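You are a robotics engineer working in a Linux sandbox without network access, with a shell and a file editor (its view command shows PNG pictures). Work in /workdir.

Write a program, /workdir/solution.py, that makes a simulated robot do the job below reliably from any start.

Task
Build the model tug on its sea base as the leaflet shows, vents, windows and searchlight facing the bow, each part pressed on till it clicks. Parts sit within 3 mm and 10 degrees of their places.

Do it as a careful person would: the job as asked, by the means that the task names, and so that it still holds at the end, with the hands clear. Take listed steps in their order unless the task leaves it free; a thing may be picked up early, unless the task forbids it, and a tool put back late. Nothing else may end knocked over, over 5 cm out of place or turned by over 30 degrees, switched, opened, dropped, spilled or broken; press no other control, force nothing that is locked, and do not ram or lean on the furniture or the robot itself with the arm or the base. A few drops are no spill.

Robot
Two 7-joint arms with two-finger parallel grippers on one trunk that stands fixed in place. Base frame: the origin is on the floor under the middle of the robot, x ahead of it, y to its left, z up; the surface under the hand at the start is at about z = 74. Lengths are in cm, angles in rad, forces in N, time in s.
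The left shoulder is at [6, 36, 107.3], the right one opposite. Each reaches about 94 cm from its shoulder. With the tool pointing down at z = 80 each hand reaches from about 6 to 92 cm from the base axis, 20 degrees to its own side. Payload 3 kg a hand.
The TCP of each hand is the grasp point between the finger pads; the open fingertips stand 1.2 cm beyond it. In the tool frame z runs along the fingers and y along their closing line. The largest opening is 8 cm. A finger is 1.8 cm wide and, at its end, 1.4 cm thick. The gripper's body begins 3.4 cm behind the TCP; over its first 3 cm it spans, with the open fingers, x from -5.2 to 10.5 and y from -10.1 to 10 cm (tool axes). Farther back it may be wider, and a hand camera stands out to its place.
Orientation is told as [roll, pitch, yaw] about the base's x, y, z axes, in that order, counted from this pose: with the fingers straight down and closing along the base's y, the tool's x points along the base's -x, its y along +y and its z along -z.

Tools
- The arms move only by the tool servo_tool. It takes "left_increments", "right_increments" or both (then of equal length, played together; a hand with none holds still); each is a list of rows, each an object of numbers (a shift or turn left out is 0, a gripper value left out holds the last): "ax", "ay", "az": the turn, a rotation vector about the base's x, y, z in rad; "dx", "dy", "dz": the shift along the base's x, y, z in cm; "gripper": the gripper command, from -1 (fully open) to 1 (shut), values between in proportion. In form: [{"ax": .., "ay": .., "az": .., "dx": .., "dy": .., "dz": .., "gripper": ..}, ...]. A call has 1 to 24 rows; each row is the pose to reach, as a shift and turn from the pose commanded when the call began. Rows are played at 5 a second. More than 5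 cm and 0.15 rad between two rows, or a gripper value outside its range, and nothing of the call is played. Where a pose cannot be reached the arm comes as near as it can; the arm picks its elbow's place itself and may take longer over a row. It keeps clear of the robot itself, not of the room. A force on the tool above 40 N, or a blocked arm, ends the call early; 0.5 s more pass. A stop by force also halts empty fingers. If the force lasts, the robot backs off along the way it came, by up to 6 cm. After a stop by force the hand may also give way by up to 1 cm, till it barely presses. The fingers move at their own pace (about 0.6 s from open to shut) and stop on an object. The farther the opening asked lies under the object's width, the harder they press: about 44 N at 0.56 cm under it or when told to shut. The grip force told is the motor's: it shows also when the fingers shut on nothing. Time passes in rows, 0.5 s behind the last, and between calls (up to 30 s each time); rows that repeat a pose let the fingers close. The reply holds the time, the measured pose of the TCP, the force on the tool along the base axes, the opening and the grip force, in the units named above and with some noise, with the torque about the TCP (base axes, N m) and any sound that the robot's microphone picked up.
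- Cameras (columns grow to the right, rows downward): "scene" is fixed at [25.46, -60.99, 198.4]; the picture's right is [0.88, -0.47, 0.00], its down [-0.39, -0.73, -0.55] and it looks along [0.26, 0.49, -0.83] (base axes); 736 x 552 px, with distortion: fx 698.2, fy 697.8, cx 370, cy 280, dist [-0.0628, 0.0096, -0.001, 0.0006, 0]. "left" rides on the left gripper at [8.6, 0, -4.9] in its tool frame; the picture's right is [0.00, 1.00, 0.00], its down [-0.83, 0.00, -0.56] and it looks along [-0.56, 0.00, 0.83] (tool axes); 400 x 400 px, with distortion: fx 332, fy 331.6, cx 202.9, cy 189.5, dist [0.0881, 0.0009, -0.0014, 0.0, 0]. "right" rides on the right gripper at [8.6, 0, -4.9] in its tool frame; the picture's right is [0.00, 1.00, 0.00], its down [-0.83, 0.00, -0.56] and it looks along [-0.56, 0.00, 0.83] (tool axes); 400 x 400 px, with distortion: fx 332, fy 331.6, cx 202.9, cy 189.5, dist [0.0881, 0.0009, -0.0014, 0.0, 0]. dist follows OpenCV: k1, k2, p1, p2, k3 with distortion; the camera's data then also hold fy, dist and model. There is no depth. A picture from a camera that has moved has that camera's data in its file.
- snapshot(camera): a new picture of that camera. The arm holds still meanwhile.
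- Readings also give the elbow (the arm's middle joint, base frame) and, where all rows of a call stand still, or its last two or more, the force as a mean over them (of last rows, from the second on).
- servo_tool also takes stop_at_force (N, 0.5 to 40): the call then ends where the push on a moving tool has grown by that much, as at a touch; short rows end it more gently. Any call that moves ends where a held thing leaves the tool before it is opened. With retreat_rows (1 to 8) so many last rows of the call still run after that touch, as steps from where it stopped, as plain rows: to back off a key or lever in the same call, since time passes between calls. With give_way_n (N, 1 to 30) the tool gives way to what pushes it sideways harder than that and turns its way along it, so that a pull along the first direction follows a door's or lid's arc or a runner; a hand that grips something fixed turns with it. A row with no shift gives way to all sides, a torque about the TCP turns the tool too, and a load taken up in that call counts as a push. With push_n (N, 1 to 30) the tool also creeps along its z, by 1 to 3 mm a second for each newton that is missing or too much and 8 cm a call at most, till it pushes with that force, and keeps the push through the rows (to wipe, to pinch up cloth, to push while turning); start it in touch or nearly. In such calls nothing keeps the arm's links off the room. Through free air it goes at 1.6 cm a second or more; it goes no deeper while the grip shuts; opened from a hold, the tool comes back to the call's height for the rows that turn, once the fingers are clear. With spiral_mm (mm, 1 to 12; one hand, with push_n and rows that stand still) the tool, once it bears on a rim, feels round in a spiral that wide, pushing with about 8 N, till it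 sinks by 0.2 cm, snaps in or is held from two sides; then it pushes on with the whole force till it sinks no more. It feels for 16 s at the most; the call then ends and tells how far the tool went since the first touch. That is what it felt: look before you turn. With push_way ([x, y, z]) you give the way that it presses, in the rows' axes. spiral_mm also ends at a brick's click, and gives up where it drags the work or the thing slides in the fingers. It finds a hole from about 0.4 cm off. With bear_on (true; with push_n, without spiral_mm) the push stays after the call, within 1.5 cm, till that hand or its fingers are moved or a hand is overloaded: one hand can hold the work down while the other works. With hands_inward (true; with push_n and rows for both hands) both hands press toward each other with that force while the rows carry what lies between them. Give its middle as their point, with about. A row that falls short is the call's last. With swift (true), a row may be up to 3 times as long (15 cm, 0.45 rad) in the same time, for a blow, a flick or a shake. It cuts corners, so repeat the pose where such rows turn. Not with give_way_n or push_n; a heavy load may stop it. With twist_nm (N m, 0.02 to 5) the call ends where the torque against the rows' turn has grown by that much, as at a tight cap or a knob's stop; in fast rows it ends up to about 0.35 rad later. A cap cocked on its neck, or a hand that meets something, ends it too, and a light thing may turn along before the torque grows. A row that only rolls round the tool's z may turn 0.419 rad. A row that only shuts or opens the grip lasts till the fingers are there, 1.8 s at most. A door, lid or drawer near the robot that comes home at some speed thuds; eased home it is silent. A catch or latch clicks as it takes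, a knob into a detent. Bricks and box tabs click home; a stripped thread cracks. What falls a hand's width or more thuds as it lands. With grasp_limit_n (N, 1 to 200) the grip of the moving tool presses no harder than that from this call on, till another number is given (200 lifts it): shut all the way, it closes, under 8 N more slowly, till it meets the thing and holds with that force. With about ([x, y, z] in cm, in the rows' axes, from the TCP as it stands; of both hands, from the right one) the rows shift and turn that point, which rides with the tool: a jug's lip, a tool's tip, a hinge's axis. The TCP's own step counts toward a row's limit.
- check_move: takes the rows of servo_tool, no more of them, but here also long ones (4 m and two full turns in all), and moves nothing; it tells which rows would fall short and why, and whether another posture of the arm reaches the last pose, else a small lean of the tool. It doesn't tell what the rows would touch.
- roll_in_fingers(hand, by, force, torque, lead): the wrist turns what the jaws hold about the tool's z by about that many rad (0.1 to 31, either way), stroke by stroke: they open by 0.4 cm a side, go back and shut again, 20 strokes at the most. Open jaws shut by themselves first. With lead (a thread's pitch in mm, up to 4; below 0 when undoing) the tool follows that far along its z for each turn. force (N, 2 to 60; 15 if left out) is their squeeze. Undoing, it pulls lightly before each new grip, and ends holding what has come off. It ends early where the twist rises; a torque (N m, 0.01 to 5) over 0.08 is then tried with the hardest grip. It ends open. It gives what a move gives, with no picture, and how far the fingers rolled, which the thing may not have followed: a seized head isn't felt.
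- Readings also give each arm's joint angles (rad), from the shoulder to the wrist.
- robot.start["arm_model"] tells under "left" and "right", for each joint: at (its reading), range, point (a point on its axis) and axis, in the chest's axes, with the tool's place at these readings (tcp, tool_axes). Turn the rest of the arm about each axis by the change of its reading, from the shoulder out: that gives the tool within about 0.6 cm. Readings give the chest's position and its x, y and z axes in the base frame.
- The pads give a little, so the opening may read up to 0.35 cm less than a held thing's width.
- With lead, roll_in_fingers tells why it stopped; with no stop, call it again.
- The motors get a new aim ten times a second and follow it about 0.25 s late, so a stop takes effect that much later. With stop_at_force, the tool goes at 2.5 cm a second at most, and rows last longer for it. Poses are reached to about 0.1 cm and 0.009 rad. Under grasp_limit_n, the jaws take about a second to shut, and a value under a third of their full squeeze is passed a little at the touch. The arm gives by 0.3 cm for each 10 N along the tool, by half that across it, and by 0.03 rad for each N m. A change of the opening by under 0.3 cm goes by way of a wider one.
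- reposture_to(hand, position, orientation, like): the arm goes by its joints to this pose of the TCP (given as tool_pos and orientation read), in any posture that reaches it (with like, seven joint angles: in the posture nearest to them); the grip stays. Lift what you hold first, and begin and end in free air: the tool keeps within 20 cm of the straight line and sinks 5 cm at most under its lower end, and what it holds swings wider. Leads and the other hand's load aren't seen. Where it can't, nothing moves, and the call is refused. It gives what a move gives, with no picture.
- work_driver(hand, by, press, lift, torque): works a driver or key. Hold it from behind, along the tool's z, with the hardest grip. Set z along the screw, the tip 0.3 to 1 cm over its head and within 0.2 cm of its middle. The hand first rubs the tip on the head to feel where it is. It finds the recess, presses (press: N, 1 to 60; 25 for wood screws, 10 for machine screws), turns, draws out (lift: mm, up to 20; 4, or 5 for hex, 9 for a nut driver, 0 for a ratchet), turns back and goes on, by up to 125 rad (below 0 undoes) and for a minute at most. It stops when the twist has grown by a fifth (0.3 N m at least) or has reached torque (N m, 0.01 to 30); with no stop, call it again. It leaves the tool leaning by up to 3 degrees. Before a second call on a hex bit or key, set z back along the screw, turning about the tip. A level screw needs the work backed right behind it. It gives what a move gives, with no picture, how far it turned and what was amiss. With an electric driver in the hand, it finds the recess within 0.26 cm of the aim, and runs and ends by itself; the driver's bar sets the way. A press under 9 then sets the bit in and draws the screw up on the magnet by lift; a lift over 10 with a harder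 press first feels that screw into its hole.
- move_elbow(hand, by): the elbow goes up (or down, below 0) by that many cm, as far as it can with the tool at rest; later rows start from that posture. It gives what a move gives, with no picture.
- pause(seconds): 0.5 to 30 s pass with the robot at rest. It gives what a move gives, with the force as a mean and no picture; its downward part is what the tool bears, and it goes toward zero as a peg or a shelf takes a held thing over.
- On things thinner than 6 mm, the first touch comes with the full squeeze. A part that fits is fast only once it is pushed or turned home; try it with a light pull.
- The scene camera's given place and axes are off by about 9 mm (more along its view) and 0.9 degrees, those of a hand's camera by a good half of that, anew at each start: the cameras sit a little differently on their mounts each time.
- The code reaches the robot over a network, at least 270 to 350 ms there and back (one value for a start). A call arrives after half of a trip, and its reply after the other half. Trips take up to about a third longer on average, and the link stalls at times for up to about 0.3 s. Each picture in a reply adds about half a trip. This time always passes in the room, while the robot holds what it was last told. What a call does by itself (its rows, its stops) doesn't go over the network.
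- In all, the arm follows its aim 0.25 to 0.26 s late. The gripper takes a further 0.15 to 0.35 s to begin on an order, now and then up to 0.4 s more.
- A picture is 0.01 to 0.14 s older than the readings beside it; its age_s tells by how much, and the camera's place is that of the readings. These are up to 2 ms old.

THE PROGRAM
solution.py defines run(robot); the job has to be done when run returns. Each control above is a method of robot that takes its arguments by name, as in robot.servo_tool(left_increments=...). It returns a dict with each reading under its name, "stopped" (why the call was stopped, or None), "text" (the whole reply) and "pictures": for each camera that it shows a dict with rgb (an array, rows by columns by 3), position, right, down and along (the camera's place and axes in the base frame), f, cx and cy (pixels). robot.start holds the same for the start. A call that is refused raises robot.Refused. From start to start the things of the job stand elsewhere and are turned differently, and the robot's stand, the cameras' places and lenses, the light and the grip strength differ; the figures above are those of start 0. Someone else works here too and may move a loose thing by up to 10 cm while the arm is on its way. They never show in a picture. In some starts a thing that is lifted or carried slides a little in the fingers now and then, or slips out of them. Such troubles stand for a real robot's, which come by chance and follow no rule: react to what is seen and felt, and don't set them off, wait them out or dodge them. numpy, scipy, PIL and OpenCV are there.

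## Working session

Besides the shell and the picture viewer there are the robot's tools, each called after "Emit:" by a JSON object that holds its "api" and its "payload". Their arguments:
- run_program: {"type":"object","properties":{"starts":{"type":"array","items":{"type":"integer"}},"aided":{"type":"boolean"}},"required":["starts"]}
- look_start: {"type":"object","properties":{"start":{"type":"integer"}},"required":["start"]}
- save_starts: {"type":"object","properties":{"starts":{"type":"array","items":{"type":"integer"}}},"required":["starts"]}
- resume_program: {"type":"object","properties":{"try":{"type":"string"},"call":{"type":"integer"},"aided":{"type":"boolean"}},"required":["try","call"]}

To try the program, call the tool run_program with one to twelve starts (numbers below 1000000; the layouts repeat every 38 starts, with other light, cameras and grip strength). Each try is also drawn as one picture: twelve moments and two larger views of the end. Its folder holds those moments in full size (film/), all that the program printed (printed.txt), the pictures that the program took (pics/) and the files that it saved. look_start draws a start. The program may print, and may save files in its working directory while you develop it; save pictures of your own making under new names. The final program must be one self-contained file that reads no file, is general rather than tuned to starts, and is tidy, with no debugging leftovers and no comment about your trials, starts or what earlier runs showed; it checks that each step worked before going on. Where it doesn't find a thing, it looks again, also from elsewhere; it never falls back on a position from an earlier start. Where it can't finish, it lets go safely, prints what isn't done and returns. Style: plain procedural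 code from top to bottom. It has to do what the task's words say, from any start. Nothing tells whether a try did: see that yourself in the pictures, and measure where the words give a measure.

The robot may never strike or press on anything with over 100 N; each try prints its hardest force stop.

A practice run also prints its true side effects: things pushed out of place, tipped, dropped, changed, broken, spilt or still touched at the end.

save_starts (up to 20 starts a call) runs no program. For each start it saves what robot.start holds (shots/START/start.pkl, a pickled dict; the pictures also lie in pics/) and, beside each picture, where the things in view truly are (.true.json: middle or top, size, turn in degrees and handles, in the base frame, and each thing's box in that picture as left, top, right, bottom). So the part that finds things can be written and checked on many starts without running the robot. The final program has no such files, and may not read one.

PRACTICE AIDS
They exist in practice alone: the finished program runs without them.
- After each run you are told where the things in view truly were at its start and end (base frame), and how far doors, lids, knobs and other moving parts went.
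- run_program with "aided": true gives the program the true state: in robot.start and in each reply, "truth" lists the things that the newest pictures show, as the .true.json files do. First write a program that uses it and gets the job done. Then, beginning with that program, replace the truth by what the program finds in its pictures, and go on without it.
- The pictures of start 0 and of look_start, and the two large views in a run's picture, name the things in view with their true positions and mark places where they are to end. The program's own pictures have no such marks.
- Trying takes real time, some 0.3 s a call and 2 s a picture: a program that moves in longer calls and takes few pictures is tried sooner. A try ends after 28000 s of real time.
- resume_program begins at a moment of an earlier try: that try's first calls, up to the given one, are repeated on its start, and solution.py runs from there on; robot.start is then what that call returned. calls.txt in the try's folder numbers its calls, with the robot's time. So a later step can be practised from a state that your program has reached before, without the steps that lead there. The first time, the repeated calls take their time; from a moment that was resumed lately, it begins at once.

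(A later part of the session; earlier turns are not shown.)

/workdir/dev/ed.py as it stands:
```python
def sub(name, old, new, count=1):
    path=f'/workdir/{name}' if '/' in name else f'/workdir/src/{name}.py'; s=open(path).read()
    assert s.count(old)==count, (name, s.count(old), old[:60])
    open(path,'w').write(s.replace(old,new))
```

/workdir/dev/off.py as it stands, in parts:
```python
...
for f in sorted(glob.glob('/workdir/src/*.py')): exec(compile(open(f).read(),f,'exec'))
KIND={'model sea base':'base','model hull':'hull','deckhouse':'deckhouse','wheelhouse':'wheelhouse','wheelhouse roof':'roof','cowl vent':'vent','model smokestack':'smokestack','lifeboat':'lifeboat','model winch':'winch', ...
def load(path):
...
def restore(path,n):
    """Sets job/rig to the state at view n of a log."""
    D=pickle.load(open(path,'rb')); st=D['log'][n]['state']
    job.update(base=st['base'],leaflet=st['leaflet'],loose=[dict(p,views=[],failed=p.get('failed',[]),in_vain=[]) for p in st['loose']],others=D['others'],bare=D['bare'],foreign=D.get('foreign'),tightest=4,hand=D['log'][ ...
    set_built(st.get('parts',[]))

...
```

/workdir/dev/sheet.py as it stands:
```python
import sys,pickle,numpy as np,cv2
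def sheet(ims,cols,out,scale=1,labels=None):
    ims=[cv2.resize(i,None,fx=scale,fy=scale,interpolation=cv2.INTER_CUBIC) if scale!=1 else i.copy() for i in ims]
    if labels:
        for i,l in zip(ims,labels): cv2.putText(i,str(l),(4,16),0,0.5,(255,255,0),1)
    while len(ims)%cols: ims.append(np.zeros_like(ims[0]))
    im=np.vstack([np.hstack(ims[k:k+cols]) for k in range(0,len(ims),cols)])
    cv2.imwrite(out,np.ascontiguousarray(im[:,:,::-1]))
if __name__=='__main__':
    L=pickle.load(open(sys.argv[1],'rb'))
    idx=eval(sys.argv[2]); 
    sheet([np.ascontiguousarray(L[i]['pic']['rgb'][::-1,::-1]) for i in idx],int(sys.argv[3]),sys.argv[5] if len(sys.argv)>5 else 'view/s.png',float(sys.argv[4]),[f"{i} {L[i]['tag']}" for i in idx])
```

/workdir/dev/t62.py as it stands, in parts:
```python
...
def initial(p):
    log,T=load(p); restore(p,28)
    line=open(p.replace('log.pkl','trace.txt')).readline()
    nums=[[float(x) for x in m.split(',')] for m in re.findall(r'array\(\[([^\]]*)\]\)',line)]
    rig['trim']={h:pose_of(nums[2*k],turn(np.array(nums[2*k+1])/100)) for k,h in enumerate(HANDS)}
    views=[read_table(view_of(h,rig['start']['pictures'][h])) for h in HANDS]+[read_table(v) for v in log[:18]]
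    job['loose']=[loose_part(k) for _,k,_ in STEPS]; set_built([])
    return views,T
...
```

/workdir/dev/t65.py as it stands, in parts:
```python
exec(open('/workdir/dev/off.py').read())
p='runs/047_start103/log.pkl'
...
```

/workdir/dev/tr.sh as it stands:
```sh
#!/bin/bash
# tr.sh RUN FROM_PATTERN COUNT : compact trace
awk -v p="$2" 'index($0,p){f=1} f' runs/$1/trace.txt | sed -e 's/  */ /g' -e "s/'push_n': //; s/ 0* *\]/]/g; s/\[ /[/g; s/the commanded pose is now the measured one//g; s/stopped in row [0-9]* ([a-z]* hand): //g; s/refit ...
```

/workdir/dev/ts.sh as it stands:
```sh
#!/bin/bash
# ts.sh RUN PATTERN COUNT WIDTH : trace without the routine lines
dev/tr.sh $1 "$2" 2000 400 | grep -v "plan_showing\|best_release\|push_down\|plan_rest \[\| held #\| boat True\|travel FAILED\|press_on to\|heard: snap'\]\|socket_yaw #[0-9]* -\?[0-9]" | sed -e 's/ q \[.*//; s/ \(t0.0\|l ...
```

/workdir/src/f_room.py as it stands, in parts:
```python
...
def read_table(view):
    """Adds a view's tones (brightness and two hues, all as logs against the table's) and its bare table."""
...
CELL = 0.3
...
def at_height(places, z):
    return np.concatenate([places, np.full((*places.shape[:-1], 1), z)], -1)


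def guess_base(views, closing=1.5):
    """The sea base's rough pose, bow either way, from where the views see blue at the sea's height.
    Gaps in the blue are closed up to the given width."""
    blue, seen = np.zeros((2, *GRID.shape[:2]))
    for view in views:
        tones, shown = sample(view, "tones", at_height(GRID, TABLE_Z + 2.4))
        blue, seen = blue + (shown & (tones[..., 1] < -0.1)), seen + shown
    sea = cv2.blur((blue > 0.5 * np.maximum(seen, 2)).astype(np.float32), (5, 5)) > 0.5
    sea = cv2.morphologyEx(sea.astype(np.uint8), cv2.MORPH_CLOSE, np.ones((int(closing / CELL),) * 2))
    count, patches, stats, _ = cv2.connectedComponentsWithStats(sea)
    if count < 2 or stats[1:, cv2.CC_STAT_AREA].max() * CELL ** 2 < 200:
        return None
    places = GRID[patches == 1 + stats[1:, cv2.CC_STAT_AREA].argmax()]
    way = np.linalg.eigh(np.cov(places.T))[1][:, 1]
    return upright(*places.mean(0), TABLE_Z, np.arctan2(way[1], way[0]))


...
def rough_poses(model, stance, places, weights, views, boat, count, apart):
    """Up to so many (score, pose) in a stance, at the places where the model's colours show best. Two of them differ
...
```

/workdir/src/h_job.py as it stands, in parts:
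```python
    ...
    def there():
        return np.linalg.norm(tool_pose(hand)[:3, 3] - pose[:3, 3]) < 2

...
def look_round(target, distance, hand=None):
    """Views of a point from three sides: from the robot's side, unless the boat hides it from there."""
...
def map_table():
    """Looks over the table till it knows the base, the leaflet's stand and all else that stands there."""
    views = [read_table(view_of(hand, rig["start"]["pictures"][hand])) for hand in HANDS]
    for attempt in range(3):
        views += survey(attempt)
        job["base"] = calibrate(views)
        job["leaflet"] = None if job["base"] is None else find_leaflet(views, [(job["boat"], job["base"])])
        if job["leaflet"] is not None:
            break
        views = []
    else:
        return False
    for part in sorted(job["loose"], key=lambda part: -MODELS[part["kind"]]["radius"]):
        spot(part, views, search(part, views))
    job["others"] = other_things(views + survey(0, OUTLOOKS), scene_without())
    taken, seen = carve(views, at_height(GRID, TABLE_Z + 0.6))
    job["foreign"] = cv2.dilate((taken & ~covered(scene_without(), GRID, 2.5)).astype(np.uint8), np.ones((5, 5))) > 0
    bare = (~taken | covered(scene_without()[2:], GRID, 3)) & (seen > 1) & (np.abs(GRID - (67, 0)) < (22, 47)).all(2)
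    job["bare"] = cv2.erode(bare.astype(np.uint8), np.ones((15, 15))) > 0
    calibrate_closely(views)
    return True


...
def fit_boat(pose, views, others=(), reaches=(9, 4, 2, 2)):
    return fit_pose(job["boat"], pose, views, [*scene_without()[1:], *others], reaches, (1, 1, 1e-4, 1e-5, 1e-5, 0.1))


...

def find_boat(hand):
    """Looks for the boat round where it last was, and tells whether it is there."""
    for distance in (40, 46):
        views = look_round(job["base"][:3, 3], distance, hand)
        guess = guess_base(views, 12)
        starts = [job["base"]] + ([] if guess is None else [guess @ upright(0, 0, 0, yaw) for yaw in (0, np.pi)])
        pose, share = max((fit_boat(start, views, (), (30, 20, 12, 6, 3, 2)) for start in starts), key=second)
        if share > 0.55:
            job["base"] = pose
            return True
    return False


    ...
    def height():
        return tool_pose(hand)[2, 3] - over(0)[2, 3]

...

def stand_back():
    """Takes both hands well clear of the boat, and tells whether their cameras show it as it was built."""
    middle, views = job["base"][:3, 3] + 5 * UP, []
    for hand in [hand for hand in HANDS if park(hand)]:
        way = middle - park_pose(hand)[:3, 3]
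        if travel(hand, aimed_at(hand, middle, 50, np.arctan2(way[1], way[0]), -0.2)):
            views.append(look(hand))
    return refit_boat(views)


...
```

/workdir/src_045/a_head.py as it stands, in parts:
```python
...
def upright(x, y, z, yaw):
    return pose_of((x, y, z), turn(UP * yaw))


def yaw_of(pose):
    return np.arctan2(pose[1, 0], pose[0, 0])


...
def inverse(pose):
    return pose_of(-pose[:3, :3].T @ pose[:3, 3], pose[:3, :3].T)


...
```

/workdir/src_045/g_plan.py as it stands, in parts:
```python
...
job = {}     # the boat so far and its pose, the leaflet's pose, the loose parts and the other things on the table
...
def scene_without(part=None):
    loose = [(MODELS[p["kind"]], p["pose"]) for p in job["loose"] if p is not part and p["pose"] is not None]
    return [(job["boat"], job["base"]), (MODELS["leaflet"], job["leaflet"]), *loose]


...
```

View /workdir/dev/o.png

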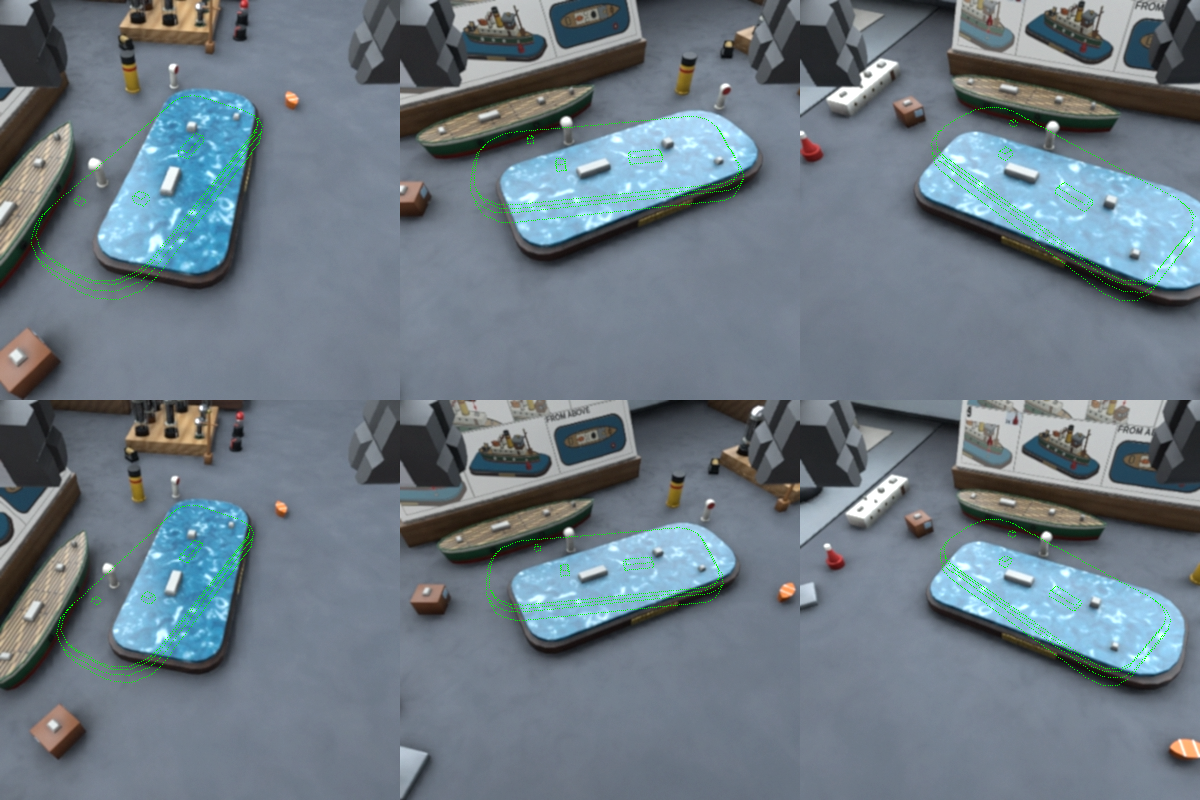

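```bash
cd /workdir && cp -r src src_047 && python3 - <<'E'
exec(open('/workdir/dev/ed.py').read())
sub('h_job', """def find_boat(hand):
    \"\"\"Looks for the boat round where it last was, and tells whether it is there.\"\"\"
    for distance in (40, 46):
        views = look_round(job["base"][:3, 3], distance, hand)
        guess = guess_base(views, 12)
        starts = [job["base"]] + ([] if guess is None else [guess @ upright(0, 0, 0, yaw) for yaw in (0, np.pi)])
        pose, share = max((fit_boat(start, views, (), (30, 20, 12, 6, 3, 2)) for start in starts), key=second)
        if share > 0.55:
            job["base"] = pose
            return True
    return False
""", """def search_boat(views):
    \"\"\"Where some views show the boat, if it has not been moved far: (pose, the share of its edges that fit).\"\"\"
    places = job["base"][:3, 3] + at_height(np.mgrid[-14:15, -14:15].reshape(2, -1).T, 0)
    found = rough_poses(job["boat"], np.eye(4), places, np.ones(len(places)), views, scene_without()[1], 3, (2, 0.2))
    starts = [pose @ upright(0, 0, 0, yaw) for _, pose in found for yaw in (0, np.pi)]
    return max((fit_boat(start, views, (), (30, 20, 12, 6, 3, 2)) for start in [job["base"], *starts]), key=second)


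def find_boat(hand):
    \"\"\"Looks for the boat round where it last was, and tells whether it is there.\"\"\"
    middle = job["base"][:3, 3]
    for distance, enough in ((40, 0.6), (46, 0.55), (36, 0.45)):
        pose, share = search_boat(look_round(middle, distance, hand))
        if share > enough:
            job["base"] = pose
            return True
    return False
""")
sub('f_room', '''def guess_base(views, closing=1.5):
    """The sea base's rough pose, bow either way, from where the views see blue at the sea's height.
    Gaps in the blue are closed up to the given width."""''', '''def guess_base(views):
    """The sea base's rough pose, bow either way, from where the views see blue at the sea's height."""''')
sub('f_room', "np.ones((int(closing / CELL),) * 2))", "np.ones((5, 5)))")
E
awk 'length>120' src/*.py
cat > dev/t66.py <<'E'
exec(open('/workdir/dev/off.py').read())
rng=np.random.default_rng(0)
for p in sorted(glob.glob('runs/047_*/log.pkl'))[int(sys.argv[1])::2]:
    log,T=load(p); [read_table(v) for v in log[:16]]
    sets=[[n for n,v in enumerate(log) if v['tag']=='stand_back']]
    for l in open(p.replace('log.pkl','trace.txt')):
        if 'find_boat' in l: c=int(l.split()[0]); sets.append([n for n,v in enumerate(log) if v['call']<=c][-3:])
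    for ns in sets:
        restore(p,ns[0]); views=[read_table(log[n]) for n in ns]
        t=next(t for t in views[0]['truth'] if t['name']=='model sea base'); true=upright(*t['centre'][:2],74,np.radians(t['yaw']))
        out=[]
        for k in range(2):
            a=rng.uniform(0,7); job['base']=true@upright(9*np.cos(a),9*np.sin(a),0,rng.uniform(-.5,.5)); t0=time.time()
            pose,share=search_boat(views); d=inverse(true)@pose
            out.append(f"{share:.2f} {d[:2,3].round(1)} {np.degrees(yaw_of(d)):.1f} {time.time()-t0:.0f}s")
        flipped=fit_boat(true@upright(0,0,0,np.pi),views,(),(30,20,12,6,3,2))[1]
        print(p[9:17],len(job['built']),out,f"flipped {flipped:.2f}",flush=True)
E
(OPENBLAS_NUM_THREADS=1 python3 dev/t66.py 0 > /tmp/a0 2>&1 &) ; OPENBLAS_NUM_THREADS=1 timeout 560 python3 dev/t66.py 1 > /tmp/a1 2>&1; sleep 8; cat /tmp/a0 /tmp/a1
```

```text
start102 11 ['0.87 [-0.1 -0.1] -0.2 3s', '0.87 [-0.1 -0.1] -0.2 3s'] flipped 0.42
start114 11 ['0.84 [-0.  0.] 0.0 3s', '0.84 [-0.  0.] 0.1 2s'] flipped 0.43
start132 11 ['0.85 [ 0. -0.] -0.1 2s', '0.86 [ 0. -0.] -0.1 2s'] flipped 0.49
start132 0 ['0.91 [-0.  -0.1] 0.0 2s', '0.91 [-0.  -0.1] 0.0 2s'] flipped 0.63
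start134 11 ['0.79 [0. 0.] 0.6 3s', '0.79 [0. 0.] 0.5 3s'] flipped 0.36
start136 11 ['0.79 [0.1 0.1] -0.5 3s', '0.79 [0.1 0.1] -0.5 3s'] flipped 0.38
start138 11 ['0.86 [-0.  0.] 0.1 3s', '0.87 [-0.  0.] 0.2 3s'] flipped 0.38
start103 0 ['0.87 [-0.1  0.1] 0.3 1s', '0.86 [-0.1  0.1] 0.2 1s'] flipped 0.61
start103 0 ['0.85 [-0.1  0.1] 0.2 2s', '0.85 [-0.1  0.1] 0.2 2s'] flipped 0.62
start117 11 ['0.79 [ 0. -0.] 0.5 3s', '0.78 [ 0. -0.] 0.6 3s'] flipped 0.35
start133 11 ['0.80 [-0.   0.1] 0.2 3s', '0.80 [-0.   0.1] 0.2 3s'] flipped 0.40
start135 11 ['0.82 [ 0. -0.] -0.2 3s', '0.82 [ 0. -0.] -0.2 3s'] flipped 0.37
start135 1 ['0.82 [-0.   0.1] -0.4 3s', '0.82 [-0.   0.1] -0.4 3s'] flipped 0.39
start137 11 ['0.85 [0.  0.1] -0.3 2s', '0.85 [0.  0.1] -0.3 2s'] flipped 0.44
start139 11 ['0.73 [0. 0.] 0.5 3s', '0.73 [0. 0.] 0.5 2s'] flipped 0.28
start139 0 ['0.84 [0.  0.1] -0.2 2s', '0.84 [0.  0.1] -0.2 2s'] flipped 0.54
```

```bash
cd /workdir && dev/ts.sh 047_start138 "== vent" 110 150 | grep -v "search\|seek [a-z]" | tail -62
```

```text
455 grasp [80.8 -26.9 74.6] y139.5 t90.7 right cost 14.5 w3.8 [79.5 -28.3 75.4] y-41
464 recheck True #56 share 0.5 cert 0.7 [80.8 -26.9 74.6] y139.5 t90.7 | err [-0.0 0.0 -0.0] y0.5 tilt 91
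474 put_down vent
527 seek [56.9 -12.9 74.6] y-149.9 t90.7 | err [-0.0 -0.0 -0.0] y1.1 tilt 90
527 grasp [56.9 -12.9 74.6] y-149.9 t90.7 right cost 3.7 w1.5 [58.5 -16. 75.6] y-60 l[43. 25.]
542 recheck True #63 share 0.6 cert 0.6 [56.9 -12.9 74.6] y-149.8 t90.7 | err [-0.0 -0.0 -0.0] y1.2 tilt 90
551 put_down vent
559 > servo r {'stop_at_force': 6} [57.3, -14.8, 81.8] F [0.3, -0.5, -0.5] w 0.0 the held thing left the tool;  ['the held thing left the tool; ']
559 move short right [57.3 -14.8 79.6] y0 l[0. -30.] at [57.3 -14.8 81.8] y-0 l[-0. -30.]
595 seek [55.3 -10.9 74.6] y-71.6 t90.0 | err [-0.0 0.0 -0.0] y-95.6 tilt 91
595 grasp [55.3 -10.9 74.6] y-71.6 t90.0 right cost 6.6 w1.4 [52.0 -11.6 75.7] y191 l[7. -37.]
608 move short right [49.6 -12.0 78.8] y191 l[7. -37.] at [49.4 -12.0 81.4] y191 l[7. -37.]
623 grasp False w8.0
623 grasp [55.3 -10.9 74.6] y-71.6 t90.0 left cost 6.8 w1.4 [52.0 -11.6 75.7] y-169 l[7. -37.]
641 recheck True #70 share 0.6 cert 0.8 [55.3 -11.0 74.6] y-71.8 t90.0 | err [0.0 0.0 -0.0] y-95.8 tilt 91
650 put_down vent
706 seek [64.9 -12.3 74.6] y68.7 t90.7 | err [-0.0 -0.0 -0.0] y-0.3 tilt 91
706 grasp [64.9 -12.3 74.6] y68.7 t90.7 right cost 7.9 w1.6 [61.8 -10.9 75.7] y158 l[-14. -35.]
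719 recheck False #77 share 0.0 cert 0.6 None 
728 grasp False w7.9
759 seek [70.7 -10.2 74.6] y61.6 t90.7 | err [-0.0 0.0 -0.0] y0.6 tilt 91
759 grasp [70.7 -10.2 74.6] y61.6 t90.7 right cost 9.8 w1.5 [68.0 -8.7 75.4] y151
769 recheck True #84 share 0.4 cert 0.8 [70.7 -10.2 74.6] y61.7 t90.7 | err [-0.0 0.0 -0.0] y0.7 tilt 91
778 put_down vent
832 seek [56.6 -13.1 74.6] y35.1 t90.0 | err [-0.0 0.0 -0.0] y-171.9 tilt 90
832 grasp [56.6 -13.1 74.6] y35.1 t90.0 right cost 5.7 w1.4 [58.1 -16.2 75.6] y-63 l[44. 23.]
847 recheck True #91 share 0.5 cert 0.6 [56.5 -13.1 74.6] y34.9 t90.0 | err [-0.0 0.0 -0.0] y-172.1 tilt 90
856 put_down vent
909 seek [57.7 -14.8 74.] y-89.3 | err [0.0 -0.0 0.0] y1.7 tilt 0
909 grasp [57.7 -14.8 74.] y-89.3 right cost 1.1 w1.2 [57.7 -14.8 76.0] y1 l[0. -11.]
926 recheck True #98 share 0.7 cert 0.7 [57.7 -14.8 74.] y-90.8 | err [0.0 -0.0 0.0] y0.2 tilt 0
952 press_on True
955 fit_part True
955 fit_part =========== lifeboat
955 grasp [56.1 -31.6 74.] y-173.7 right cost 0.5 w1.5 [56.1 -31.6 75.4] y6
964 recheck True #101 share 0.9 cert 0.5 [56.1 -31.6 74.] y-173.7 | err [-0.0 0.0 0.0] y0.3 tilt 0
979 > servo r {} [55.0, -16.9, 89.0] F [0.6, 0.7, -0.8] w 0.0 the held thing left the tool;  ['heard: thud', 'the held thing left the tool; ']
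979 move short right [53.0 3.4 89.0] y193 at [55.0 -16.9 89.0] y85
979 press_on False
1014 seek [46.6 -7.1 74.7] y-10.2 t86.1 | err [-0.0 0.0 0.0] y-0.2 tilt 85
1014 grasp [46.6 -7.1 74.7] y-10.2 t86.1 right cost 1.9 w3.3 [46.6 -7.9 75.9] y79 l[13. 3.]
1021 recheck True #109 share 0.4 cert 0.4 [46.6 -7.2 74.7] y-10.1 t86.1 | err [-0.0 0.0 0.0] y-0.1 tilt 85
1030 put_down lifeboat
1047 > servo r {2} [63.3, -13.1, 75.5] F [0.3, -0.4, 0.4] w 0.0 the held thing left the tool;  ['the held thing left the tool; ']
1084 seek [62.2 -11.8 74.6] y-149.6 t85.0 | err [-0.0 0.0 0.0] y0.4 tilt 85
1084 grasp [62.2 -11.8 74.6] y-149.6 t85.0 right cost 2.1 w3.3 [61.8 -11.0 75.9] y121 l[-23. -9.]
1093 recheck True #116 share 0.4 cert 0.5 [62.2 -11.8 74.6] y-149.5 t85.0 | err [-0.0 0.0 0.0] y0.5 tilt 85
1102 put_down lifeboat
1108 > servo r {} [61.8, -11.7, 80.8] F [-0.5, -0.6, 0.8] w 0.0 the held thing left the tool;  ['the held thing left the tool; ']
1108 move short right [62.1 -12.3 80.9] y0 l[0. -25.] at [61.8 -11.7 80.8] y60 l[-11. -17.]
1144 seek [65.8 -7.6 74.6] y179.4 t85.0 | err [-0.0 0.0 0.0] y-0.6 tilt 85
1144 grasp [65.8 -7.6 74.6] y179.4 t85.0 right cost 4.2 w3.3 [65.9 -6.8 75.8] y90 l[-12. 4.]
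1151 recheck True #123 share 0.4 cert 0.4 [65.8 -7.5 74.6] y179.2 t85.0 | err [-0.0 0.0 0.0] y-0.8 tilt 85
1161 put_down lifeboat
1209 seek [62.2 -12.4 74.] y-87.1 | err [-0.0 -0.0 0.0] y-0.1 tilt 0
1209 grasp [62.2 -12.4 74.] y-87.1 right cost 0.7 w1.5 [62.2 -12.4 75.4] y93
1215 recheck True #130 share 0.9 cert 0.4 [62.2 -12.3 74.] y-87.1 | err [-0.0 0.0 0.0] y-0.1 tilt 0
1252 press_on True
1256 fit_part True
1256 fit_part =========== smokestack
1256 grasp [77.9 -21.3 74.] y70.8 right cost 1.6 w2.2 [77.9 -21.3 79.1] y161
1268 recheck True #133 share 0.9 cert 0.5 [77.8 -21.3 74.] y70.8 | err [-0.0 0.0 0.0] y4.8 tilt 0
```

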